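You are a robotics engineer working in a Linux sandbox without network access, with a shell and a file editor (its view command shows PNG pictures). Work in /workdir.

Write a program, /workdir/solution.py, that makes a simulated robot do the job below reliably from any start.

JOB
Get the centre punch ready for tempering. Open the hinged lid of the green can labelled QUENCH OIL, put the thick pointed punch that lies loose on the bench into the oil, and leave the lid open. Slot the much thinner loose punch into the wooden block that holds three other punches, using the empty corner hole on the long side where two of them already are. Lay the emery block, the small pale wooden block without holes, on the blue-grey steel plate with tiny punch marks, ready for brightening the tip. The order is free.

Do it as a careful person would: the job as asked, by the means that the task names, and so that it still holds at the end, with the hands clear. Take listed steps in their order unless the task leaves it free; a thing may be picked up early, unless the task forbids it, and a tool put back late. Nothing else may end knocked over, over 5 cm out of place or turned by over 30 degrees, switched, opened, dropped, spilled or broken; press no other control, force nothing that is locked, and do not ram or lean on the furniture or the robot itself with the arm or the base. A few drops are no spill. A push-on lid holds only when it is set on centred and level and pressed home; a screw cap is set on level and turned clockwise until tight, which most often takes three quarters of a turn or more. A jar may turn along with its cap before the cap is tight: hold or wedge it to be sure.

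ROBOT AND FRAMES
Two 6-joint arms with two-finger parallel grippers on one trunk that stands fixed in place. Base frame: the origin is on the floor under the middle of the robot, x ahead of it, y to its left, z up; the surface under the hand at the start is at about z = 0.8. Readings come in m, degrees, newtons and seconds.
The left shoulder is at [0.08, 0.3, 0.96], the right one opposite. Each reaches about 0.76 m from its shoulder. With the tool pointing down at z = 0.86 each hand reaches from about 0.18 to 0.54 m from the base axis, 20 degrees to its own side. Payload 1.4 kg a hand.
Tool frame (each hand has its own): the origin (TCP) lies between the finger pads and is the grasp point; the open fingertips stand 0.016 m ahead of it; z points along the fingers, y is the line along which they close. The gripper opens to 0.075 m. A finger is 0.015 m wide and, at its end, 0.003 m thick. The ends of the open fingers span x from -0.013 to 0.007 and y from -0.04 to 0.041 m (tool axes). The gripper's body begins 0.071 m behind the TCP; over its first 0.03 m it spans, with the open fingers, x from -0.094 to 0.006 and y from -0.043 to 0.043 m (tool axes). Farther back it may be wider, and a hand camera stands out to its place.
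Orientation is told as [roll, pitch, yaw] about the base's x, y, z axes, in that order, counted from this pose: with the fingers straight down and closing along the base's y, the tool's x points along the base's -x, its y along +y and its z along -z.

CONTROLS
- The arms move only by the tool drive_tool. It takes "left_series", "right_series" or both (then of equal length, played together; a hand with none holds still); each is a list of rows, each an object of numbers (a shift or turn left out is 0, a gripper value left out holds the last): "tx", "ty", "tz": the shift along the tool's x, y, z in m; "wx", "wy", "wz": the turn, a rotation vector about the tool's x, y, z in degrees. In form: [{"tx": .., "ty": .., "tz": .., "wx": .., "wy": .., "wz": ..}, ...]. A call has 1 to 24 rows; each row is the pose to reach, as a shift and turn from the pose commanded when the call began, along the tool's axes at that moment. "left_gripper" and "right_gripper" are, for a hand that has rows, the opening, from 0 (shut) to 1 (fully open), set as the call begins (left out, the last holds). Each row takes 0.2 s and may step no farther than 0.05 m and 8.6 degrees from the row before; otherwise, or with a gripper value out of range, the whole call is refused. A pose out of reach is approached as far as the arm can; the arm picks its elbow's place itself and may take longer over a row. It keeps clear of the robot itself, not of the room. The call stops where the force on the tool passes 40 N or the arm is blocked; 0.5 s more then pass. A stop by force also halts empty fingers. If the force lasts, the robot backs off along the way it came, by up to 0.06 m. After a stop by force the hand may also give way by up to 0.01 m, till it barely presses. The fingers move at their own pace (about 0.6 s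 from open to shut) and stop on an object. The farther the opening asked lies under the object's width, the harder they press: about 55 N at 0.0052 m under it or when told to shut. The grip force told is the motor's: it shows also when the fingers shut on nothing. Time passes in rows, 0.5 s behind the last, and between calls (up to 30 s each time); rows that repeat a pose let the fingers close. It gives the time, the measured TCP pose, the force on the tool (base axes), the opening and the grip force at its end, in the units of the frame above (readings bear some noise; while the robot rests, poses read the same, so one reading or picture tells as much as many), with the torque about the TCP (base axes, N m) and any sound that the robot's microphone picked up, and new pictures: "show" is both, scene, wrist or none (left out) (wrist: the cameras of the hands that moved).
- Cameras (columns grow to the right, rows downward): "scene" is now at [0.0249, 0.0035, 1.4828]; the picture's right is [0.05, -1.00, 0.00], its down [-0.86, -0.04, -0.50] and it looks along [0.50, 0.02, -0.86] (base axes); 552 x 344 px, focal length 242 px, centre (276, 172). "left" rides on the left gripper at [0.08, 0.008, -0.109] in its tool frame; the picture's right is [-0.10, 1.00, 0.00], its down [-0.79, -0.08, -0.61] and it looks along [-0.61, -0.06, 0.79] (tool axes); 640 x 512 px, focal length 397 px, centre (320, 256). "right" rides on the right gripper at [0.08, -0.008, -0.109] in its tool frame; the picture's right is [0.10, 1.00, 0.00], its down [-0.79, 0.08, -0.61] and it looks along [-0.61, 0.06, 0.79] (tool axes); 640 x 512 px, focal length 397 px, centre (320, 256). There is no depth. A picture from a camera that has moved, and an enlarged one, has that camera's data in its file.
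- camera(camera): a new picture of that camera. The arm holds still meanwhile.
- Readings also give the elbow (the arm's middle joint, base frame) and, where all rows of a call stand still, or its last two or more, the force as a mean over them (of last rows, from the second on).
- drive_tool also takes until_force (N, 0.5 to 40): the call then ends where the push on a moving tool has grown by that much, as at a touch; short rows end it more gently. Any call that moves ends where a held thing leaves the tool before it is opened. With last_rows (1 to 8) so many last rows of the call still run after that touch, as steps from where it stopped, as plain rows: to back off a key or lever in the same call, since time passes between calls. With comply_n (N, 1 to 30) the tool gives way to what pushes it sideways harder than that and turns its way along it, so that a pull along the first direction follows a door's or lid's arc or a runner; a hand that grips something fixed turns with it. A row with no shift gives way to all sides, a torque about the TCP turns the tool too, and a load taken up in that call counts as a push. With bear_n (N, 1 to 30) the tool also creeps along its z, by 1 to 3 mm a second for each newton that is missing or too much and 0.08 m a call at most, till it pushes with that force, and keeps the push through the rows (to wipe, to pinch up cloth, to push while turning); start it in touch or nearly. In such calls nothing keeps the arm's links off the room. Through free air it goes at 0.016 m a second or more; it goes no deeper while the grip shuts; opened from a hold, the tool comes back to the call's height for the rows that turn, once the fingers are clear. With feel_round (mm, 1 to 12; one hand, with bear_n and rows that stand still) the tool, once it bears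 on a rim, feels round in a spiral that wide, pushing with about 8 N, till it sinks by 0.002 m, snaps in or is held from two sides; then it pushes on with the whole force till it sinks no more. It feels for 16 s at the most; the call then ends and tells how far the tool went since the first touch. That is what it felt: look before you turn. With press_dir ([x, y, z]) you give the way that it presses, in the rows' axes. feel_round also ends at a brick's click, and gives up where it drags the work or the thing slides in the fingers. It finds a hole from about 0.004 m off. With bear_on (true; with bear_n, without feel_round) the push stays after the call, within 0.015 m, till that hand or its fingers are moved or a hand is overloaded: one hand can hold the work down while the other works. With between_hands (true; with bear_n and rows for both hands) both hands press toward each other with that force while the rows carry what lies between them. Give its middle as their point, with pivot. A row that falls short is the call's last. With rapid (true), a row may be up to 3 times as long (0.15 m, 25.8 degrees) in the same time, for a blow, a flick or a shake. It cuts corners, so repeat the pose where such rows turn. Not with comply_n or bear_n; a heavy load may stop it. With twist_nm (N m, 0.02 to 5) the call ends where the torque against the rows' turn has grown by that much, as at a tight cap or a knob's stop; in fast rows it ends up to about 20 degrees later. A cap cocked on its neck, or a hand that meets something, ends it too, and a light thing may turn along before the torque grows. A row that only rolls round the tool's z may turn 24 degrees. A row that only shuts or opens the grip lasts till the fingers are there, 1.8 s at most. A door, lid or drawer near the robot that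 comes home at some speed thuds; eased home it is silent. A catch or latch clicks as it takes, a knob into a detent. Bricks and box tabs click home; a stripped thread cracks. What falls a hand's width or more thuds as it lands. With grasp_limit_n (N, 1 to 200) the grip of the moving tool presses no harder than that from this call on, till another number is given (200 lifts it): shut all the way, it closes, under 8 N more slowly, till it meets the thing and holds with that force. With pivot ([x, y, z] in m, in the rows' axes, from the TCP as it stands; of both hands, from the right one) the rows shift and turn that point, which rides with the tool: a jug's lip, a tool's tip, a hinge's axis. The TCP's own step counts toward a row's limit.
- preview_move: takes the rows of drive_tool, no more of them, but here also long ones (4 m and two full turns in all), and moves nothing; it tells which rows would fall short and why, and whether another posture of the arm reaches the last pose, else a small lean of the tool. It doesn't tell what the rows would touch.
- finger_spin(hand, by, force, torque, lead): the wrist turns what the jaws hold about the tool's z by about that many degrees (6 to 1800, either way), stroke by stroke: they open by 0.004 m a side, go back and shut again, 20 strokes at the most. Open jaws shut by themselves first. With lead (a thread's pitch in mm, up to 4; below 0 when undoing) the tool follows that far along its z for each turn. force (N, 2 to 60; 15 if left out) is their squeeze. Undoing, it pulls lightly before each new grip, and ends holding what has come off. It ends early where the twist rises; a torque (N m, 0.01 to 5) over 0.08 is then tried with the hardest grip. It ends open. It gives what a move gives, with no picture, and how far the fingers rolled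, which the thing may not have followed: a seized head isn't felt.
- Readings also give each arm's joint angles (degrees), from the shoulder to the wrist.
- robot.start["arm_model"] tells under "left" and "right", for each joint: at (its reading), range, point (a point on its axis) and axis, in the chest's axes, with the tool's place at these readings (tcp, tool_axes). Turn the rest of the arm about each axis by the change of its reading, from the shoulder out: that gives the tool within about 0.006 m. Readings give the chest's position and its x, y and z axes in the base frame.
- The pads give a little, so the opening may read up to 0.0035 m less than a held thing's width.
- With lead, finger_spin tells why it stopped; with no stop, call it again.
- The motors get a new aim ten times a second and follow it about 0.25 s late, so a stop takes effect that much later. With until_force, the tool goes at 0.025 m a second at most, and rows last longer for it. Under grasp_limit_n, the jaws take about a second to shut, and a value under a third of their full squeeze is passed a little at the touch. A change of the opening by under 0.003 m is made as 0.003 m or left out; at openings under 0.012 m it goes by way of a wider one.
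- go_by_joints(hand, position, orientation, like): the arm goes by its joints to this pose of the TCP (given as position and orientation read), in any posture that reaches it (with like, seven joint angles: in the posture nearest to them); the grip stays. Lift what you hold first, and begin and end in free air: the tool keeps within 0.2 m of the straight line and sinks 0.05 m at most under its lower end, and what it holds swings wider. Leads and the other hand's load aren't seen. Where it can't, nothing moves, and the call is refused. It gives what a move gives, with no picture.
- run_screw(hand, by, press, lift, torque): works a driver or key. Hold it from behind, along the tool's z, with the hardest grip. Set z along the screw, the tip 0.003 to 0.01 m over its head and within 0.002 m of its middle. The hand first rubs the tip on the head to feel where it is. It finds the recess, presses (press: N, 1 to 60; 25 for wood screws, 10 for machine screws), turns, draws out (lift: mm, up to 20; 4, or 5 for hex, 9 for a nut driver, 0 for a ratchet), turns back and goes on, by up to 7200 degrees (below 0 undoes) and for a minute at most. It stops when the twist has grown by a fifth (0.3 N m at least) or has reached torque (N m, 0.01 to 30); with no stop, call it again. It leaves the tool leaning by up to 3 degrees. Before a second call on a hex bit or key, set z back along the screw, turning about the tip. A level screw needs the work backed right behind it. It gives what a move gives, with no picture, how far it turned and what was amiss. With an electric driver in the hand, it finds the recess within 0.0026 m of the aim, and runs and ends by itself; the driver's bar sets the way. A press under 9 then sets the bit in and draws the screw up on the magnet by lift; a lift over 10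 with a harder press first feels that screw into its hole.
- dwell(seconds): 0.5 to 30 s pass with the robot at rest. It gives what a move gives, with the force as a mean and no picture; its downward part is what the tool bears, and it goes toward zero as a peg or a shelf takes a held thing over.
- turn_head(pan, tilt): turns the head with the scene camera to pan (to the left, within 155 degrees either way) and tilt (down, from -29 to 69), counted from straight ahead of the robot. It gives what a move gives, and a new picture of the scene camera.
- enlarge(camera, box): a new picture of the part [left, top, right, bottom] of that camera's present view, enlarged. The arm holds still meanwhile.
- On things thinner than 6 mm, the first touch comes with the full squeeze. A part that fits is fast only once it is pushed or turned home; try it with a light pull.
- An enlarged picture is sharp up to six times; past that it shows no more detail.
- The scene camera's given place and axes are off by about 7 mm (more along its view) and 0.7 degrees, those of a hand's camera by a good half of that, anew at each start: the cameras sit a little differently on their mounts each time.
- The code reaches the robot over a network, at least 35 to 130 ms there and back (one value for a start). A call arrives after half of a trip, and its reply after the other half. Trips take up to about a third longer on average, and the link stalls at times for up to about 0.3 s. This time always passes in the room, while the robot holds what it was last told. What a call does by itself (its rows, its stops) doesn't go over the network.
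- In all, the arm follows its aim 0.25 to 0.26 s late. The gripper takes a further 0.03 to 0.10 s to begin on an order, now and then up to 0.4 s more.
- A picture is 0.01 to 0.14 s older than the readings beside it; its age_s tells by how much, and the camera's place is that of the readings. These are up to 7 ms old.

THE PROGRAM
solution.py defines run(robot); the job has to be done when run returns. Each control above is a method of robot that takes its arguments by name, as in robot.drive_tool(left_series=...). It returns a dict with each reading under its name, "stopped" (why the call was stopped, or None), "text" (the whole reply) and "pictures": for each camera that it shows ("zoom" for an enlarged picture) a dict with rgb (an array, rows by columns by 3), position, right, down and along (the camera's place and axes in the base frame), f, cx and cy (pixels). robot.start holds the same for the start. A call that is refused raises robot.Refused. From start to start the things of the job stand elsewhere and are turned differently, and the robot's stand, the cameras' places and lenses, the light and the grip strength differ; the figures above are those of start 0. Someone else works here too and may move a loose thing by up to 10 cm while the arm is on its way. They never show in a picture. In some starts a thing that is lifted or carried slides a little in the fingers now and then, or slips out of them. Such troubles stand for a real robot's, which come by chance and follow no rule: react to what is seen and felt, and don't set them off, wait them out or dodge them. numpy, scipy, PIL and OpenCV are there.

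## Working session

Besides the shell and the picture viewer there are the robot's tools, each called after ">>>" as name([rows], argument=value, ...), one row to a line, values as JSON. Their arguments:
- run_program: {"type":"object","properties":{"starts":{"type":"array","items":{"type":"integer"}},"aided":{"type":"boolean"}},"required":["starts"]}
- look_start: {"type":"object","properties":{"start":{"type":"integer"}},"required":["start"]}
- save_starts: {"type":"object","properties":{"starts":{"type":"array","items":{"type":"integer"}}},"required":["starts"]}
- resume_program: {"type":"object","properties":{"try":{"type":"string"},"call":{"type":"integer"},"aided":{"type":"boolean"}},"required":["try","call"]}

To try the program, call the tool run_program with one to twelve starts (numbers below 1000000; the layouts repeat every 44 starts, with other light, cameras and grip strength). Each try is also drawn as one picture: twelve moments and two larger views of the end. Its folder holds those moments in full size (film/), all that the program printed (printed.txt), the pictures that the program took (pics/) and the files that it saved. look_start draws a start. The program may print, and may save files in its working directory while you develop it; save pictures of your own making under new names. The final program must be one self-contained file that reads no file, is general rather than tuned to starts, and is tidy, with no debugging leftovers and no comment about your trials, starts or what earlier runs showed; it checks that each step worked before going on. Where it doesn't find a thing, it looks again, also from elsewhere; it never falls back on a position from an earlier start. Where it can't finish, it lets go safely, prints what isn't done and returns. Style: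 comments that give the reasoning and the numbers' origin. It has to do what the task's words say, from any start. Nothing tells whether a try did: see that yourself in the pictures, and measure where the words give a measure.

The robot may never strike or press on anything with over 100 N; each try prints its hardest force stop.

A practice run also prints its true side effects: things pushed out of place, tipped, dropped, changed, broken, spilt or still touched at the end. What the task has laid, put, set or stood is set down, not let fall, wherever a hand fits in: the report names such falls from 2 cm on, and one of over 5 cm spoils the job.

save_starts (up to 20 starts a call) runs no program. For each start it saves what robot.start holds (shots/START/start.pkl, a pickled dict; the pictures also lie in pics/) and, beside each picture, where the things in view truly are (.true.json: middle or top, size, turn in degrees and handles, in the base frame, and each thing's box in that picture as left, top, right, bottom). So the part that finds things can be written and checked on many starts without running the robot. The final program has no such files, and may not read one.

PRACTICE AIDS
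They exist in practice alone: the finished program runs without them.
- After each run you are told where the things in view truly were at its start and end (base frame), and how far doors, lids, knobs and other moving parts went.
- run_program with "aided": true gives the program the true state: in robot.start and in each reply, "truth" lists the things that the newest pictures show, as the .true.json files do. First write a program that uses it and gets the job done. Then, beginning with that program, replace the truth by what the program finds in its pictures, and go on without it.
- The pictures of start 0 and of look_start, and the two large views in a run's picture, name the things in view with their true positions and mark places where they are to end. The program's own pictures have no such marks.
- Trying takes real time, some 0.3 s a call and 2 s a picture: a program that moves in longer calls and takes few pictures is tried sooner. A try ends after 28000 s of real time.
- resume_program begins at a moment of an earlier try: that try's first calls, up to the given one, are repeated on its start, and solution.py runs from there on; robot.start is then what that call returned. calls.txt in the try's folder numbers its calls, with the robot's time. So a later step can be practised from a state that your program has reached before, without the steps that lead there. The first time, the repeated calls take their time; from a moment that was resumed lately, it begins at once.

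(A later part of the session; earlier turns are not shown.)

```bash
cd /workdir/dev && cat parts/p6_find.py
```

```text
# ------------------------------------------------------------ finding things

def work_area(bench, kind):
    """Where a thing may lie, as x and y ranges. The plate lies farthest back."""
    return np.array([(bench.x + 0.004, bench.x + WORK_DEPTH + (0.06 if kind == "plate" else 0.0)),
                     (bench.y - bench.detail, bench.y + bench.detail)])


def front_edge(view):
    """The x at which the bench's even brightness ends toward the robot."""
    plan = Plan(view, BENCH_Z, 0.002, [(0.15, 0.55), (-0.3, 0.4)])
    profile = np.median(np.log(plan.rgb.mean(-1) + 6), 1)
    off = np.flatnonzero(abs(profile - np.median(profile[-50:])) > 0.3)
    return plan.points[off[-1] if len(off) else 0, 0, 0]


def hull(view, corners):
    """Indices of the points that make up a convex piece's outline, and their pixels."""
    pixels = np.clip(view.project(corners), -5000, 5000)
    order = cv2.convexHull(pixels.astype(np.float32), returnPoints=False).ravel()
    return order, pixels[order]


def covered(view, pieces, margin=0.003):
    """The view with these convex pieces, and a margin round them, masked out."""
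    mask = np.ones(view.valid.shape, np.uint8)
    for corners in pieces:
        if ((corners - view.position) @ view.axes[:, 2]).max() > 0.02:
            polygon = hull(view, corners)[1].astype(np.int32)
            cv2.fillConvexPoly(mask, polygon, 0)
            cv2.polylines(mask, [polygon], True, 0, int(2 * margin * view.f / norm(corners[0] - view.position)) + 1)
    return replace(view, valid=view.valid & (mask > 0))


def toned(view, bench):
    """The view as lightness, warmth (red over blue) and greenness, each as the
    log of its ratio to the bare bench, which takes out exposure and colour cast."""
    mix = np.array([[1 / 3, 1, -0.5], [1 / 3, 0, 1], [1 / 3, -1, -0.5]], np.float32)
    tones = blur(np.log(view.rgb.astype(np.float32) + 6) @ mix, 0.6)
    rows, columns = grid(*(np.arange(0, n, 8) for n in view.valid.shape))
    pixels = np.c_[columns, rows]
    depth = view.on_level(pixels, BENCH_Z)[:, 0] - bench.x
    bare = view.valid[rows, columns] & (view.rays(pixels)[:, 2] < -0.3) & (depth > 0.01) & (depth < WORK_DEPTH)
    return replace(view, rgb=tones - np.median(tones[rows, columns][bare if bare.sum() > 50 else ...], 0))


def ramp(value, zero, one):
    return np.clip((value - zero) / (one - zero), 0, 1)


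def likeness(kind, tones):
    """How well tones suit a kind of thing, from 0 to 1. Measured against the bench,
    wood has warmth 0.5 and greenness 0.07; the plate warmth -0.2; the can's
    paint greenness 0.06 to 0.11; the punches' steel warmth -0.1 to -0.25."""
    light, warm, green = np.moveaxis(tones, -1, 0)
    if kind in ("emery", "rack"):
        return ramp(warm, 0.2, 0.38) * ramp(green, 0.01, 0.045)
    if kind == "plate":
        return ramp(warm, 0.02, -0.26) * ramp(green, 0.04, 0.02) * ramp(light, -0.6, -0.35)
    if kind == "can":
        return ramp(green, 0.02, 0.055) * ramp(warm, 0.12, 0.02)
    return ramp(warm, 0.04, -0.22) * ramp(green, 0.06, 0.03)


def ring(radius, z, x=0.0, y=0.0):
    return radius * heading(np.arange(0, 360, 15) * DEG) + [x, y, z]


def corners_of(size, levels=(-0.5, 0.5)):
    return np.stack(grid([-0.5, 0.5], [-0.5, 0.5], levels), 1) * size


# The punches' radius along their length, from the head: the dark shank, then the bright tip.
SHANK = {"thin": [(-0.06, 0.0036), (-0.028, 0.007), (0.014, 0.007)],
         "thick": [(-0.058, 0.006), (-0.026, 0.011), (0.022, 0.011)]}
TIP = {"thin": [(0.06, 0.0018)], "thick": [(0.043, 0.0075), (0.052, 0.0045), (0.058, 0.001)]}
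POLISHED_FROM = 0.03    # beyond this the steel mirrors the room, whatever its colour


def pieces(kind, detail=0.0):
    """A thing's convex pieces about its centre, upper ones first, each with how its
    outline counts: any edge, an edge with the bluer side inside, or only as a cover for later pieces."""
    if kind in SHANK:
        shank, tip = (np.concatenate([ring(r, x)[:, ::-1] for x, r in part[kind]]) for part in (SHANK, TIP))
        return [("steel", np.concatenate([shank, tip]))]
    if kind == "can":
        hinge, axes = lid_frame(Thing(kind, 0, 0, 0), detail)
        knob, lid = (hinge + (middle + np.concatenate([ring(r, h), ring(r, -h)])) @ axes.T for middle, r, h in
                     ((KNOB_MIDDLE, KNOB_RADIUS, KNOB_HALF_HEIGHT), (LID_MIDDLE, LID_RADIUS, 0.002)))
        wall = np.concatenate([ring(CAN_RADIUS, z) for z in (CAN_FLOOR_Z, CAN_RIM_Z)])
        foot = corners_of([CAN_FOOT, CAN_FOOT, 1], [BENCH_Z, CAN_FLOOR_Z])
        return [("edge", piece - BENCH_Z * UP) for piece in (knob, lid, wall, foot)]
    size = np.array(SIZE[kind]) - (0 if kind == "plate" else 0.0015)    # the wooden blocks' edges are eased
    block = [("edge", corners_of(size, [0.5])), ("edge", corners_of(size))]
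    if kind != "rack":
        return block
    top = RACK[2] / 2
    standing = [("cover", np.concatenate([ring(0.013, top, x, y), ring(0.02, top + 0.1, x, y)]))
                for x, y in FILLED_HOLES * [1, detail]]
    return standing + [("edge", ring(HOLE_RADIUS, top, x, y)) for x, y in EMPTY_HOLES * [1, detail]] + block


def placed(thing):
    """The thing's pieces where it stands."""
    if thing.kind in SIZE or thing.kind == "can":
        return [thing.centre + corners @ thing.axes.T for _, corners in pieces(thing.kind, thing.detail)]
    return []


def outline(view, model, centre, axes, spacing=0.003):
    """Points along a model's visible outline, their outward normals in the picture,
    and whether the inside is to be the bluer."""
    points, normals, steel, covers = [], [], [], []
    for role, corners in model:
        corners = centre + corners @ axes.T
        order, pixels = hull(view, corners)
        sides = np.roll(pixels, -1, 0) - pixels
        outward = unit(sides[:, ::-1] * [1, -1] + 1e-9)
        outward *= np.sign(((pixels - pixels.mean(0)) * outward).sum())
        if role != "cover":
            length = np.r_[0, np.cumsum(norm(sides))]
            marks = np.arange(0, length[-1], spacing * view.f / norm(centre - view.position))
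            along = np.stack([np.interp(marks, length, column) for column in corners[np.r_[order, order[0]]].T], 1)
            free = np.ones(len(marks), bool)
            for polygon, faces in covers:
                free &= ((view.project(along)[:, None] - polygon) * faces).sum(-1).max(-1) > 0.5
            points.append(along[free])
            normals.append(outward[np.searchsorted(length, marks[free], "right") - 1])
            steel.append((role == "steel") & ((along[free] - centre) @ axes[:, 0] < POLISHED_FROM))
        covers.append((pixels, outward))
    return np.concatenate(points), np.concatenate(normals), np.concatenate(steel)


# The support that an outline has by chance on the bare bench.
CHANCE = 0.2


def fit(view, model, centre, axes, freedoms, reach):
    """Move a model by up to about `reach` till its outline lies on the toned view's edges.
    Each freedom is a shift and a turn that move it by about a metre. Returns its
    centre and axes, the edges' support (0 to 1) and the share of it in view."""
    trials = np.stack(grid(*[np.arange(-2, 3)] * len(freedoms)), 1)
    valid = cv2.erode(view.valid.astype(np.uint8), np.ones((3, 3), np.uint8), borderValue=0)
    for step in np.geomspace(reach / 3, 0.0003, int(np.log(reach / 0.0009) / np.log(1.6)) + 2):
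        points, normals, steel = outline(view, model, centre, axes, max(0.003, 1.5 * step))
        moves = step * (freedoms[:, None, :3] + np.cross(freedoms[:, None, 3:], points - centre))
        pixels = view.project(points)
        pixels = pixels + np.tensordot(trials, view.project(points + moves) - pixels, 1)
        across = normals * max(1.3, 0.7 * step * view.f / norm(centre - view.position))
        jump = sample(view.rgb, pixels + across) - sample(view.rgb, pixels - across)
        jump = np.where(steel, np.maximum(3 * jump[..., 1] + 0.5 * abs(jump[..., 0]), 0), np.sqrt(jump**2 @ np.float32([1, 1.7, 6])))
        seen = sample(valid, pixels) > 0
        support = np.where(seen, jump / (jump + 0.2), CHANCE)
        best = (support.mean(1) - 1e-4 * norm(trials)).argmax()
        change = step * trials[best] @ freedoms
        centre, axes = centre + change[:3], Rotation.from_rotvec(change[3:]).as_matrix() @ axes
    return centre, axes, support[best][seen[best]].mean() if seen[best].any() else 0.0, seen[best].mean()


def blobs(view, kind, area, count):
    """Places and yaws (up to half a turn) where a patch of the kind's colour and size stands alone."""
    cell, levels = 0.002, [BENCH_Z + 0.008]
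    if kind == "can":
        cell, levels, size = 0.004, [CAN_FLOOR_Z + 0.01, LID_Z], (0.1, 0.1)
    elif kind in SHANK:
        size = (0.095, SIZE[kind][1])
    else:
        cell, levels, size = 0.003, [BENCH_Z + share * SIZE[kind][2] for share in (0.1, 1)], SIZE[kind][:2]
    plans = [Plan(view, z, cell, area) for z in levels]
    like = np.min([np.where(plan.valid, likeness(kind, plan.rgb), 0.25) for plan in plans], 0).astype(np.float32)
    offsets = np.arange(-30, 31) * cell
    yaws = np.arange(0, 180, 180 if kind == "can" else 10) * DEG
    responses = []
    for yaw in yaws:
        along, across = np.moveaxis(np.stack(np.meshgrid(offsets, offsets, indexing="ij"), -1) @ turn(2, yaw)[:2, :2], -1, 0)
        inside, *flanks = (cv2.filter2D(like, -1, patch / patch.sum(), borderType=cv2.BORDER_CONSTANT) for patch in (
            (abs(along) < size[0] / 2) & (abs(across - middle) < half) for middle, half in
            ((0, size[1] / 2), (0.6 * size[1] + 0.005, 0.004), (-0.6 * size[1] - 0.005, 0.004))))
        responses.append(inside - np.max(flanks, 0))
    response, which = np.max(responses, 0), np.argmax(responses, 0)
    for _ in range(count):
        _, best, _, (j, i) = cv2.minMaxLoc(response)
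        if best < 0.12:
            return
        yield plans[0].points[i, j], yaws[which[i, j]]
        cv2.circle(response, (j, i), int(max(size) / 2 / cell), 0, -1)


def share_like(view, kind, points):
    """The mean likeness at those of the points that are in view, or None."""
    pixels = view.project(points)
    seen = sample(view.valid.astype(np.uint8), pixels) > 0
    return likeness(kind, sample(view.rgb, pixels))[seen].mean() if seen.any() else None


def colour_lead(view, thing, centre, axes):
    """How much better the colours suit the thing inside its outline than next to it."""
    kind, flanks = thing.kind, []
    if kind == "can":
        inside = np.concatenate([ring(0.03, z - BENCH_Z) for z in (0.82, 0.84, 0.94, 0.96)])
    elif kind == "rack":    # wood shows in the empty holes only
        inside = np.concatenate([ring(0.008, RACK[2] / 2, x, y) for x, y in EMPTY_HOLES * [1, thing.detail]])
    elif kind in SHANK:
        radius, along = SIZE[kind][1] / 2, np.linspace(-0.04, 0.015, 8)
        inside = np.concatenate([ring(0.8 * radius, x)[:, ::-1] for x in along])
        side = unit(np.cross(axes[:, 0], view.position - centre)) @ axes
        flanks = [np.outer(along, [1, 0, 0]) + sign * (radius + 0.005) * side for sign in (1, -1)]
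    else:
        inside = np.stack(grid(np.linspace(-0.45, 0.45, 11), np.linspace(-0.44, 0.44, 9), [0.5]), 1) * SIZE[kind]
        # So that the block doesn't hide them, they lie low before the near end and high behind the far one.
        far = np.sign((centre - view.position) @ axes[:, 0])
        flanks = [np.stack(grid([0.7 * end], np.linspace(-0.3, 0.3, 5), [0.5 * end * far]), 1) * SIZE[kind] for end in (-1, 1)]
    inside, *flanks = (share_like(view, kind, centre + probes @ axes.T) or 0.0 for probes in [inside] + flanks)
    return inside - (np.mean(flanks) if flanks else 0.0)


def tip_brightness(view, kind, centre, axes):
    """By how much a punch's tip end is lighter than its head end; the tips are polished."""
    probes = np.concatenate([ring(0.3 * SIZE[kind][1], x)[:, ::-1] for x in np.arange(0.026, 0.053, 0.004)])
    tip, head = (sample(view.rgb, view.project(centre + sign * probes @ axes.T))[:, 0].mean() for sign in (1, -1))
    return np.clip(tip - head, -1, 0.5)


def refined(view, thing, reach):
    """A thing fitted to a toned view, its score, and the share of its outline in view."""
    # It slides and turns on the bench. Its distance is left free as well, as the
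    # camera's height is uncertain, and is then put right along the line of sight.
    freedoms = np.array([[1, 0, 0, 0, 0, 0], [0, 1, 0, 0, 0, 0], [0, 0, 0, 0, 0, 20],
                         [*(thing.centre - view.position) * 3, 0, 0, 0]])
    centre, axes, support, share = fit(view, pieces(thing.kind, thing.detail), thing.centre, thing.axes, freedoms, reach)
    score = support + 0.3 * colour_lead(view, thing, centre, axes)
    if thing.kind in SHANK:
        score += 0.15 * tip_brightness(view, thing.kind, centre, axes)
    x, y, _ = view.on_level(view.project(centre), thing.centre[2])
    return replace(thing, x=x, y=y, yaw=np.arctan2(axes[1, 0], axes[0, 0])), score, share


def candidates(view, kind, area, known):
    """Fits for a kind of thing, wherever the area has a patch of its colour."""
    for spot, yaw in blobs(view, kind, area, 1 if kind == "can" else 3):
        if kind == "can":   # first the wall, then the square foot, then the knob's side of it
            can = refined(view, Thing(kind, *spot[:2], 0.0), 0.025)[0]
            can = max((refined(view, replace(can, yaw=a), 0.009) for a in np.arange(0, 90, 18) * DEG), key=lambda f: f[1])[0]
            guesses = [replace(can, yaw=can.yaw + a, detail=known.detail if known else 0.0) for a in np.arange(0, 360, 90) * DEG]
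        elif kind == "rack":
            guesses = [Thing(kind, *spot[:2], yaw + a, side) for a in (0, np.pi) for side in (1, -1)]
        elif kind in SHANK:     # the stout part's middle lies 0.008 m behind the punch's
            guesses = [Thing(kind, *(spot + 0.008 * heading(a))[:2], a) for a in (yaw, yaw + np.pi)]
        else:
            guesses = [Thing(kind, *spot[:2], yaw)]
        yield from (refined(view, guess, 0.004 if kind == "can" else 0.012) for guess in guesses)


# The things themselves score 0.7 to 1; the brush, the wax tin and stains stay below
# these marks. A vacated spot of bench scores 0.2 to 0.4.
LEAST_SCORE = {"can": 0.62, "rack": 0.68, "emery": 0.75, "plate": 0.55, "thick": 0.6, "thin": 0.6}
STILL_THERE = 0.5
SAME_PLACE = 0.008      # two views of an unmoved thing differ by less


def find(view, kind, area=None, known=None):
    """The best match for a kind of thing, in the area or near its known pose, or None.
    A match at the known pose is favoured, and leaves that pose as it is if much of it is hidden."""
    fits = [refined(view, known, reach) for reach in (0.004, 0.009, 0.02)] if known else []
    if area is not None:
        fits += candidates(view, kind, area, known)
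    matches = []
    for thing, score, share in fits:
        if known and thing.apart(known) < SAME_PLACE:
            if score > STILL_THERE and share > 0.2:
                matches.append((score + 0.08, thing if share > 0.7 else known))
        elif score > LEAST_SCORE[kind] and share > 0.55:
            matches.append((score, thing))
    NOTE('find',kind,*[('|',f[1],f[2],known and f[0].apart(known)*1e3)[i] for f in sorted(fits,key=lambda f:-f[1])[:1]+sorted(fits[:3*bool(known)],key=lambda f:-f[1])[:1] for i in range(4)],len(matches))  #DEV
    return max(matches, key=lambda match: match[0], default=(0.0, None))[1]


def lid_angle(view, can):
    """How far the lid is open, or None if the view doesn't tell. Let go, it either
    falls shut or stands at 75 degrees or more."""
    def support(angle, count):
        model = pieces("can", angle)[:count]
        *_, edges, share = fit(view, model, can.centre, can.axes, np.eye(6)[:2], 0.002)
        return edges * (share > 0.5)

    angles = np.arange(75, 106, 3) * DEG
    knob, standing = support(0.0, 1), [support(angle, 2) for angle in angles]
    mouth = np.median(sample(view.rgb, view.project(can.at(0, 0, LID_Z) + ring(0.03, 0)))[:, 0])
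    NOTE('lid',knob,max(standing),angles[np.argmax(standing)]/DEG,mouth)  #DEV
    # A shut lid is nearly as light as the bench (-0.1 to -0.3) and its knob has a support
    # of 0.6. The oil, or a standing lid before it, is dark (-0.7 or less); that lid's support is 0.5.
    if mouth > -0.47:
        return 0.0 if knob > 0.45 else None
    return angles[np.argmax(standing)] if max(standing) > 0.4 else None


def hole_filled(view, rack):
    """Whether something stands in the goal hole, or None if the hole is out of view."""
    probes = goal_hole(rack) + np.concatenate([ring(r, 0) for r in (0.004, 0.008, 0.011)])
    if (sample(view.valid.astype(np.uint8), view.project(probes)) > 0).mean() < 0.9:
        return None
    NOTE('hole',share_like(view, "rack", probes))  #DEV
    return share_like(view, "rack", probes) < 0.8
```

```bash
cd /workdir/dev && cat parts/p7_plan.py
```

```text
# ------------------------------------------------------------------ planning

LEAST_SLACK = 2 * DEG


def strain(arm, pos, rot, gap, shapes, least_room, ample_room=0.02, **options):
    """Joint angles for tool poses, and a cost for each: none with room to spare
    round the hand and in the joints, infinite where either runs out."""
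    pos = np.broadcast_to(pos, rot.shape[:-1])
    q, slack = arm.solve(pos, rot)
    usable = (slack > LEAST_SLACK) & (q[..., 0] < MOST_INWARD)
    room = np.full(slack.shape, -1.0)
    room[usable] = clearance(arm.chain, q[usable], gap, shapes, **options)
    cost = (np.maximum(1 - slack / (14 * DEG), 0)**2
            + 1.5 * np.maximum((ample_room - room) / (ample_room - least_room), 0)**2)
    return q, np.where(room > least_room, cost, np.inf)


# The middle of the finger pads, where the knob's head is to lie.
KNOB_PINCH = np.array([-0.004, 0, 0.002])
KNOB_GAP = 0.045


def knob_grip(can, angle, spin, tilt):
    """The tool pinching the knob's head across, spun about and tilted from its axis."""
    hinge, axes = lid_frame(can, angle)
    rot = axes @ tool_axes(spin, tilt)
    return hinge + apply(axes, KNOB_MIDDLE) - apply(rot, KNOB_PINCH), rot


def plan_lid(arm, can, shapes, last=100 * DEG):
    """The cheapest way to swing the lid by its knob, as far as the arm can.

    The head is round, so it can spin and tilt between the pads as the lid
    turns; each 5 degrees of the lid may take 10 of either. Returns the cost and
    rows of lid angle, spin and tilt.
    """
    spins, tilts = np.arange(-180, 180, 10) * DEG, np.arange(-50, 101, 10) * DEG
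    spin, tilt = np.meshgrid(spins, tilts, indexing="ij")
    angles = np.linspace(can.detail, last, int(round((last - can.detail) / (5 * DEG))) + 1)
    moves = list(itertools.product((-1, 0, 1), repeat=2))

    def shifted(table, move):
        padded = np.pad(np.roll(table, move[0], 0), [(0, 0), (1, 1)] + [(0, 0)] * (table.ndim - 2),
                        constant_values=np.inf)
        return padded[:, 1 - move[1]:1 - move[1] + len(tilts)]

    def coming_and_going(angle):
        pos, rot = knob_grip(can, angle, spin, tilt)
        around = shapes + can_solids(can) + [lid_solid(can, angle, under=0.02)]
        return strain(arm, pos - 0.04 * rot[..., 2], rot, KNOB_GAP, around, 0.004)[1]

    total, stages, before = coming_and_going(angles[0]), [], None
    for angle in angles:
        around = shapes + can_solids(can) + [lid_solid(can, angle, under=0.02)]
        q, cost = strain(arm, *knob_grip(can, angle, spin, tilt), KNOB_GAP, around, 0.003, 0.012)
        options = [total]
        if before is not None:
            steps = [abs(shifted(before, move) - q).max(-1) for move in moves]
            options = [np.where(step < 25 * DEG, shifted(total, move) + 0.25 * np.hypot(*move), np.inf)
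                       for move, step in zip(moves, steps)]
        total, before = np.min(options, 0) + 0.4 * cost, q
        if not np.isfinite(total).any():
            break
        stages.append((total, np.argmin(options, 0)))
    while stages and not np.isfinite(total := stages[-1][0] + coming_and_going(angles[len(stages) - 1])).any():
        stages.pop()
    if len(stages) < 2:
        return np.inf, np.zeros((1, 3))
    i, j = np.unravel_index(total.argmin(), total.shape)
    rows = []
    for angle, (_, choice) in reversed(list(zip(angles, stages))):
        rows.append((angle, spins[i], tilts[j]))
        move = moves[choice[i, j]]
        i, j = (i - move[0]) % len(spins), j - move[1]
    return total.min(), np.unwrap(rows[::-1], axis=0)


def plan_rim_lift(arm, can, shapes, last=104 * DEG):
    """The cheapest way to lift the lid by its edge and push it over from beneath.

    The lid overhangs the wall by 3 mm. The shut fingers, held flat like a
    chisel, touch the wall below it, slide up, slip in over the rim and follow
    the lid's arc. Returns the cost and the tool's poses: off the wall, at the
    wall, lifting, two steps in, along the arc, and drawn back.
    """
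    bearing, dip, roll, swing = grid(np.arange(-75, 76, 5) * DEG, np.array([0, 8, 16]) * DEG,
                                     np.array([-90, 90]) * DEG, np.arange(-30, 31, 15) * DEG)
    outward = heading(can.yaw + bearing)

    def tool(tip, share=0.0):
        rot = tool_axes(can.yaw + bearing + np.pi + share * swing, np.pi / 2 - dip * (1 - share)) @ turn(2, roll)
        return tip - FINGERTIP_Z * rot[..., 2], rot

    # The tip's distance from the wall and its height over the rim. It is aimed
    # into the wall to keep in touch, and high as the lid weighs it down by 7 mm.
    poses = [tool(can.at(0, 0, CAN_RIM_Z + up) + (CAN_RADIUS + out) * outward) for out, up in (
        (0.03, -0.014), (0.0, -0.014), (-0.002, 0.017), (-0.007, 0.023), (-0.018, 0.029))]
    costs = [strain(arm, *pose, 0.0, shapes, 0.01)[1] for pose in poses]
    on_lid = LID_MIDDLE + 0.025 * heading(bearing) - [0, 0, 0.005]
    for share in np.linspace(0, 1, 12):
        angle = 24 * DEG + share * (last - 24 * DEG)
        hinge, axes = lid_frame(can, angle)
        poses.append(tool(hinge + on_lid @ axes.T, share))
        # The fingers are to touch the lid, so it is checked a little farther open.
        around = shapes + can_solids(can) + [lid_solid(can, angle + 8 * DEG, over=0.02)]
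        costs.append(strain(arm, *poses[-1], 0.0, around, 0.002, 0.008)[1])
    pos, rot = poses[-1]
    poses.append((pos - 0.05 * rot[..., 2], rot))
    costs.append(strain(arm, *poses[-1], 0.0, around, 0.002, 0.008)[1])
    cost = 0.4 * np.sum(costs, 0) + (bearing / (50 * DEG))**2 + abs(swing) + dip
    return cost.min(), [np.array(part)[:, cost.argmin()] for part in zip(*poses)]


@dataclass
class Hold:
    """Where a held thing's middle and axes lie in the tool's axes; one or many."""
    kind: str
    centre: np.ndarray
    axes: np.ndarray

    def tool(self, centre, axes):
        """The tool's pose that puts the thing at this one."""
        rot = axes @ flip(self.axes)
        return centre - apply(rot, self.centre), rot

    def __getitem__(self, index):
        return Hold(self.kind, self.centre[index], self.axes[index])

    @property
    def points(self):
        along, across, up = grid(np.linspace(-0.5, 0.5, 7), [-0.5, 0.5], [-0.5, 0.5])
        return self.centre[..., None, :] + (np.c_[along, across, up] * SIZE[self.kind]) @ flip(self.axes)


# Per thing: the fingertips' height over the bench, and the grip's places along it, from the middle.
TAKE_HEIGHT = {"thin": 0.002, "thick": 0.003, "emery": 0.005}
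TAKE_SHIFTS = {"thin": np.arange(-0.02, 0.016, 0.005), "thick": np.arange(-0.035, 0.021, 0.011),
               "emery": np.arange(-0.036, 0.037, 0.012)}
LIFT = 0.06 * UP
# The fingers open this much more than the thing's width to let it go.
RELEASE_PLAY = 0.022


@dataclass
class Berth:
    """The tool's pose at a set-down, the way in (reversed) and the empty hand's way out."""
    pos: np.ndarray
    rot: np.ndarray
    entry: np.ndarray
    exit: np.ndarray
    final: bool


@dataclass
class Transfer:
    cost: float
    arm: Arm = None
    hold: Hold = None
    berth: Berth = None


def cheapest(transfers):
    return min(transfers, key=lambda transfer: transfer.cost, default=Transfer(np.inf))


def all_holds(kind):
    """The ways to hold a lying thing across its width, and their costs."""
    way, pitch, shift = grid([0, np.pi], np.arange(-30, 53, 5) * DEG, TAKE_SHIFTS[kind])
    rot = tool_axes(way, pitch)
    pos = np.outer(shift, [1, 0, 0]) - apply(rot, [-0.002, 0, 0.011])
    pos[:, 2] = TAKE_HEIGHT[kind] - SIZE[kind][2] / 2 - (finger_points(0.0) @ flip(rot))[..., 2].min(-1)
    return Hold(kind, -apply(flip(rot), pos), flip(rot)), 0.5 * (pitch / (50 * DEG))**2 + 0.5 * (shift / 0.035)**2


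def handling(arm, pos, rot, gap, shapes):
    """The cost of bringing the tool down to a lying thing, and up again."""
    cost = strain(arm, pos, rot, gap, shapes, 0.004, 0.015, tips_on_bench=True)[1]
    for share in (0.5, 1):
        live = np.isfinite(cost)
        cost[live] += 0.5 * strain(arm, pos[live] + share * LIFT, rot[live], gap, shapes, 0.004, 0.015)[1]
    return cost


def takes(arm, holds, thing, shapes):
    """For each hold the best way to come by it: cost, opening and the tool's pose.
    The fingers may come in askew; as they shut, they turn the thing to fit."""
    pos, square = holds.tool(thing.centre, thing.axes)
    options = []
    for skew, (play, extra) in itertools.product(np.array([0, -12, 12, -24, 24]) * DEG, ((0.03, 0.0), (0.016, 1.5))):
        # About 0.035 m of a finger's width lies beside the thing.
        gap = min(SIZE[thing.kind][1] / np.cos(skew) + 0.035 * np.tan(abs(skew)) + play, FULL_GAP)
        rot = turn(2, skew) @ square
        cost = extra + 6 * abs(skew) + handling(arm, pos, rot, gap, shapes)
        if skew:
            turned = pos[:, None] + holds.points @ flip(rot)
            cost[np.min([shape(turned).min(-1) for shape in shapes], 0) < 0.003] = np.inf
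        options.append((cost, np.full(len(cost), gap), pos, rot))
    best = np.argmin([option[0] for option in options], 0), np.arange(len(pos))
    return [np.array(part)[best] for part in zip(*options)]


def upright(spin, tilt, down):
    """A punch's axes when it stands: tip down (1) or head down (-1), tilted in the fingers' plane."""
    return turn(2, spin) @ turn(1, tilt + down * np.pi / 2)


def berths(kind, things):
    """Where a thing may be let go: its middle and axes, the way back out, and a cost."""
    half = SIZE[kind][0] / 2
    if kind == "emery":
        plate = things["plate"]
        skew, along, across = grid(np.arange(-180, 180, 10) * DEG, [-0.015, 0, 0.015], [-0.008, 0, 0.008])
        centre = plate.at(0, 0, BENCH_Z + SIZE["plate"][2] + SIZE[kind][2] / 2) + np.c_[along, across] @ plate.axes.T[:2]
        cost = 1.5 * np.sin(skew)**2 + abs(along) / 0.01 + abs(across) / 0.005
        return centre, turn(2, plate.yaw + skew), np.tile(0.045 * UP, (len(cost), 1)), cost
    if kind == "thin":
        # Head down it stands like the others. The hole's play allows 16 degrees.
        spin, tilt, down, short = grid(np.arange(-180, 180, 10) * DEG, np.array([-7, 0, 7]) * DEG, [-1, 1], [0, 0.007])
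        axes = upright(spin, tilt, down)
        rise = -down[:, None] * axes[..., 0]
        depth = RACK_TOP_Z - HOLE_FLOOR_Z
        centre = goal_hole(things["rack"]) - depth / 2 * UP + (half - depth / 2 + short)[:, None] * rise
        return centre, axes, (depth + 0.02 - short)[:, None] * rise, 6.0 * (down > 0) + 6 * abs(tilt) + 100 * short
    spin, tilt, down, depth = grid(np.arange(-180, 180, 15) * DEG, np.arange(-24, 25, 12) * DEG, [-1, 1],
                                   np.arange(0.06, 0.13, 0.015))
    axes = upright(spin, tilt, down)
    rise = -down[:, None] * axes[..., 0]
    centre = things["can"].at(0, 0, CAN_RIM_Z) - np.outer(depth / 2, UP) + (half - depth / 2)[:, None] * rise
    return centre, axes, np.outer(depth + 0.02, UP), abs(tilt) + 30 * (0.13 - depth)


def plan_berth(arm, holds, hold_cost, things):
    """The best of the holds together with its set-down at the thing's goal."""
    kind = holds.kind
    shapes = obstacles(things, without=[kind])
    holds, hold_cost = holds[np.isfinite(hold_cost)], hold_cost[np.isfinite(hold_cost)]
    centre, axes, entry, cost = berths(kind, things)
    pos, rot = holds[:, None].tool(centre, axes)
    cost = hold_cost[:, None] + cost
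    gap = SIZE[kind][1] + RELEASE_PLAY
    # Reach is quick to check; the room is then checked for the likeliest only.
    for step in (0, entry):
        cost = np.where(arm.solve(pos + step, rot)[1] > LEAST_SLACK, cost, np.inf)
    ranked = np.argsort(cost, axis=None)[:np.isfinite(cost).sum()]
    best = Transfer(np.inf)
    for first in range(0, len(ranked), 1500):
        i, j = np.unravel_index(ranked[first:first + 1500], cost.shape)
        if cost[i[0], j[0]] > best.cost:
            break
        p, r = pos[i, j], rot[i, j]
        away = entry[j] if kind == "emery" else 0.015 * UP - 0.06 * r[..., 2]
        total = cost[i, j] + strain(arm, p, r, gap, shapes, 0.003, 0.01)[1]
        for step in (entry[j] / 2, entry[j], away):
            live = np.isfinite(total)
            total[live] += 0.4 * strain(arm, (p + step)[live], r[live], gap, shapes, 0.003, 0.015)[1]
        k = total.argmin()
        if total[k] < best.cost:
            best = Transfer(total[k], arm, holds[i[k]], Berth(p[k], r[k], entry[j[k]], away[k], True))
    return best


def free_spots(kind, things, eye):
    """Poses on the bench where a thing can lie clear of the others and in the
    head camera's sight: middles, axes, and a cost for the way there."""
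    bench, thing = things["bench"], things[kind]
    x, y, yaw = grid(bench.x + np.arange(0.08, 0.33, 0.04), bench.y + np.arange(-0.42, 0.43, 0.04), np.arange(0, 360, 20) * DEG)
    centre, axes = np.c_[x, y, np.full(len(x), BENCH_Z + SIZE[kind][2] / 2)], turn(2, yaw)
    body = centre[:, None] + np.linspace(-0.06, 0.06, 5)[:, None] * axes[:, None, :, 0]
    sight_lines = body[:, :, None] + np.linspace(0.04, 0.3, 8)[:, None] * unit(eye - body)[:, :, None]
    usable = body[..., 0].min(1) > bench.x + 0.04
    for shape in obstacles(things, without=[kind]):
        usable &= (shape(body).min(1) > 0.045) & (shape(sight_lines).min((1, 2)) > 0.01)
    return centre[usable], axes[usable], 3 * norm(centre - thing.centre)[usable]


def plan_aside(arm, hold, spots, shapes):
    """The transfer that lays a thing at the cheapest of the spots."""
    centre, axes, cost = spots
    pos, rot = hold.tool(centre, axes)
    cost = cost + handling(arm, pos, rot, SIZE[hold.kind][1] + RELEASE_PLAY, shapes)
    if not np.isfinite(cost).any():
        return Transfer(np.inf)
    k = cost.argmin()
    return Transfer(cost[k], arm, hold, Berth(pos[k], rot[k], LIFT, LIFT, False))


# Laying a thing down and taking it anew is worth this much strain.
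RELAY_COST = 3.0


def plan_transfer(arms, kind, things, eye, then=None):
    """The best way to take a thing to its goal; where no one hold serves well, to a
    spot from which another does. With `then`, the things as they will stand by the
    time it goes to its goal, only such a spot is looked for."""
    shapes = obstacles(things, without=[kind])
    holds, base = all_holds(kind)
    costs = {arm: base + takes(arm, holds, things[kind], shapes)[0] for arm in arms}
    options = [] if then else [plan_berth(arm, holds, cost, things) for arm, cost in costs.items()]
    if cheapest(options).cost > RELAY_COST + 2:
        later = then or things
        centre, axes, way = free_spots(kind, later, eye)
        # Unlike holds are tried: from either end, in three ranges of pitch.
        groups = list(itertools.product(arms, np.array_split(np.arange(len(base)), 6)))
        onward = np.full(len(way), np.inf)
        for arm, group in groups:
            last = plan_berth(arm, holds[group], base[group], later)
            if last.arm:
                onward = np.minimum(onward, last.cost + handling(
                    arm, *last.hold.tool(centre, axes), SIZE[kind][1] + 0.03, obstacles(later, without=[kind])))
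        usable = np.isfinite(onward)
        for arm, group in groups:
            k = group[costs[arm][group].argmin()]
            if np.isfinite(costs[arm][k]):
                spots = centre[usable], axes[usable], (RELAY_COST + costs[arm][k] + way + onward)[usable]
                options.append(plan_aside(arm, holds[k], spots, shapes))
    return cheapest(options)
```

```bash
cd /workdir/dev && cat parts/p8_shop.py
```

```text
# ------------------------------------------------------- looking and moving

# Swung out to the side, the arm leaves the head camera a free view of the bench.
PARK = np.array([-65, -10, 100, 50, 90, 0]) * DEG
HEAD_PAN, HEAD_TILT = 5, 52


class Workplace:
    """The robot at the bench: its arms, its chart and what it knows of the things."""

    def __init__(self, robot):
        self.robot = robot
        self.arms = {hand: Arm(robot, hand) for hand in HANDS}
        self.things = {}
        self.head_error = np.zeros(6)

    def around(self, arm):
        """The shapes that an arm has to keep clear of."""
        return obstacles(self.things, without=[arm.hold.kind] if arm.hold else [])

    def room(self, arm):
        """The arm's clearance, as a function of its joints. A load is also kept back
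        from the bench's front edge, so that it can't fall to the floor."""
        shapes = self.around(arm)

        def room(q):
            if not arm.hold:
                return clearance(arm.chain, q, arm.gap, shapes)
            pos, rot = arm.chain.forward(q)
            depth = (pos + apply(rot, arm.hold.centre))[..., 0] - self.things["bench"].x
            return np.minimum(clearance(arm.chain, q, arm.gap, shapes, arm.hold.points), depth - 0.02)
        return room

    def travel(self, arm, goal, margin=0.025):
        """By a free way to joint angles, once the other arm is out of the way."""
        for other in self.arms.values():
            if other is not arm:
                self.park(other)
        self.go(arm, goal, margin)

    def go(self, arm, goal, margin=0.025):
        path = route(arm.q, goal, self.room(arm), margin)
        arm.trim = np.zeros(6)
        stop = arm.follow(path[1:], 0.14 if arm.hold else 0.2)
        if stop:
            raise Trouble(f"the {arm.hand} arm was stopped on its way: {stop}")
        if not arm.hold:
            arm.learn_drag()

    def park(self, arm):
        if abs(arm.q - PARK).max() > 12 * DEG:
            self.go(arm, PARK)
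            arm.grip(FULL_GAP)
            arm.resync()

    def plumb(self, arm, height):
        """Straight up or down by this height, or as far as reach and room allow."""
        pos, rot = arm.pose
        q, slack = arm.solve(pos + np.outer(np.linspace(0, height, int(abs(height) / 0.004) + 1), UP), rot)
        room = clearance(arm.chain, q, arm.gap, self.around(arm), arm.hold and arm.hold.points)
        q = q[np.logical_and.accumulate((slack > min(slack[0], LEAST_SLACK) - 0.1 * DEG) & (room > min(room[0], 0.002) - 0.001))]
        if len(q) > 1:
            arm.follow(q[1:], 0.08)

    def rise(self, arm):
        """From the start, straight up with open fingers, then up at the shoulder and aside."""
        self.plumb(arm, 0.05)
        top = arm.q - np.array([0, 25, 0, 0, 0, 0]) * DEG
        arm.follow(top[None], 0.15, opening=0.0)
        arm.follow(np.array([np.r_[top[0], PARK[1:]], PARK]), opening=FULL_GAP)
        arm.resync()

    def head_tiles(self, points):
        """Enlargements of the head camera that cover these points, as one view."""
        size = np.array(self.head.rgb.shape[1::-1])
        pixels = np.clip(self.head.project(points), 0, size - 1)
        # A focal length of 1150 px gives about 1.3 px to the millimetre on the bench.
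        tile = np.round(size * self.head.f / 1150).astype(int)
        low, high = pixels.min(0), pixels.max(0)
        counts = np.ceil((high - low + 1) / (tile - 2)).astype(int)
        steps = [np.linspace(a, b - t, n) if n > 1 else [(a + b - t) / 2] for a, b, t, n in zip(low, high, tile, counts)]
        tiles = []
        for corner in itertools.product(*steps):
            corner = np.clip(np.round(corner), 0, size - tile).astype(int)
            if ((pixels >= corner) & (pixels <= corner + tile)).all(1).any():
                reply = self.robot.enlarge(camera="scene", box=np.r_[corner, corner + tile].tolist())
                tiles.append(reply["pictures"]["zoom"])
        return stitch(tiles, self.head)

    def overview(self):
        """With both arms parked, the head's toned view of the bench and of the can up to its open lid."""
        for arm in self.arms.values():
            self.park(arm)
        bench, can = self.things["bench"], self.things["can"]
        x, y = grid(*(np.linspace(low, high, 20) for low, high in work_area(bench, "plate") + [[-0.02, -0.02], [0.06, -0.06]]))
        points = np.r_[np.c_[x, y, np.full(len(x), BENCH_Z)], np.concatenate(placed(replace(can, detail=0.0))),
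                       np.concatenate(placed(replace(can, detail=LID_STOP)))]
        view = self.head_tiles(points).nudged(self.head_error)
        LOG.append(("overview",pack(view),truth_now(self.robot),{k:dict(vars(t)) for k,t in self.things.items()}))  #DEV
        return toned(view, bench)

    def match(self, view, close):
        """Where on the chart a hand's view lies; if it may be `close`, that is tried first."""
        chart = Plan(self.chart.nudged(self.head_error), BENCH_Z, 0.001)
        return ((close and bench_matches(view, chart, ((12, 16), (4, 12))))
                or bench_matches(view, chart, ((40, 24), (8, 16), (4, 12))))

    def sight(self, arm):
        """A toned look with the hand's camera; the bench in it trims the arm's calibration."""
        view = hide_fingers(arm.look(), *arm.pose, arm.gap)
        if arm.hold:
            pos, rot = arm.pose
            view = covered(view, [pos + arm.hold.points @ rot.T], 0.004)
        match = self.match(view, True)
        before=arm.pose[0]  #DEV
        if match:
            arm.align(view, *match[:2])
        NOTE('sight',arm.hand,match and len(match[0]),(arm.pose[0]-before)*1e3)  #DEV
        LOG.append(('look',arm.hand,pack(arm.placed(view)),truth_now(self.robot),{k:dict(vars(t)) for k,t in self.things.items()}))  #DEV
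        return toned(arm.placed(view), self.things["bench"])

    def hand_views(self, spots):
        """Looks from the hands' cameras at one spot after the other."""
        used = []
        for spot in spots:
            try:
                arm, q = lookout(self.arms.values(), spot, self.things, used)
                self.travel(arm, q)
            except Trouble:
                continue
            view = self.sight(arm)
            used.append(view.position)
            yield view

    def without(self, view, *names):
        """The view with the named things masked out."""
        return covered(view, [piece for name in names if name in self.things for piece in placed(self.things[name])])

    def read_chart(self):
        """Find the bench's edge, the can and the rack on the chart; whether all were there."""
        chart = self.chart.nudged(self.head_error)
        bench = Thing("bench", front_edge(chart), WORKSPACE[1].mean(), 0.0, np.ptp(WORKSPACE[1]) / 2)
        view = toned(chart, bench)
        can = find(view, "can", work_area(bench, "can"))
        rack = can and find(covered(view, placed(can)), "rack", work_area(bench, "rack"))
        if rack:
            # The bench is free from 0.75 m to the rack's right to 0.29 m to its left.
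            self.things = {"bench": replace(bench, y=rack.y - 0.23, detail=0.52), "can": can, "rack": rack}
        return bool(rack)

    def chart_bench(self):
        """Chart the bench with the head camera, turning it if the can or the rack is not in sight."""
        x, y, z = grid(np.arange(0.25, 0.86, 0.03), np.arange(-0.45, 0.65, 0.03), [BENCH_Z, KNOB_Z])
        wanted = (z == BENCH_Z) | ((x > 0.4) & (x < 0.8) & (y > -0.15) & (y < 0.55))
        for pan in (HEAD_PAN, HEAD_PAN + 15, HEAD_PAN - 15):
            self.head = View.of(self.robot.turn_head(pan=pan, tilt=HEAD_TILT)["pictures"]["scene"])
            self.chart = self.head_tiles(np.c_[x, y, z][wanted])
            LOG.append(('chart',pack(self.chart),dict(TRUTH)))  #DEV
            if self.read_chart():
                return
        raise Trouble("the can and the rack are not to be seen")

    def calibrate_arms(self):
        """Both arms look at the bench from unlike poses. The first looks keep well
        clear of it, as a hand may be 4 cm from where it is read."""
        bench, sightings = self.things["bench"], []
        for arm in self.arms.values():
            centre, first = bench.at(0.25, 0.14 * SIDE[arm.hand], BENCH_Z), len(sightings)
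            for seed in range(6):
                have = len(sightings) - first
                if have >= 9:
                    break
                count, room = (3, 0.08) if have < 2 else (10 - have, 0.045)
                poses = viewpoints(arm, obstacles(self.things), room, centre, np.array([0.17, 0.27]), seed)
                for q in tour(arm.q, poses, count):
                    try:
                        self.travel(arm, q, 0.8 * room)
                    except Trouble:
                        continue
                    view = hide_fingers(arm.look(), *arm.pose, arm.gap)
                    match = self.match(view, have >= 2)
                    if match:
                        pixels, points = (part[np.linspace(0, len(part) - 1, 30).astype(int)] for part in match[:2])
                        sightings.append(Sighting(arm.hand, arm.motor, (pixels - view.centre) / view.f,
                                                  self.chart.nudged(self.head_error).project(points)))
                if len(sightings) > first:
                    self.head_error = calibrate(self.chart, self.arms, sightings)
            NOTE('calib',arm.hand,seed,len(sightings)-first,self.head_error*[1e3,1e3,1e3,57,57,57])  #DEV
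            if len(sightings) - first < 4:
                raise Trouble(f"the {arm.hand} hand's camera could not be placed on the bench")

    def prepare(self):
        for arm in self.arms.values():
            self.rise(arm)
        self.chart_bench()
        self.calibrate_arms()
        self.read_chart()
```

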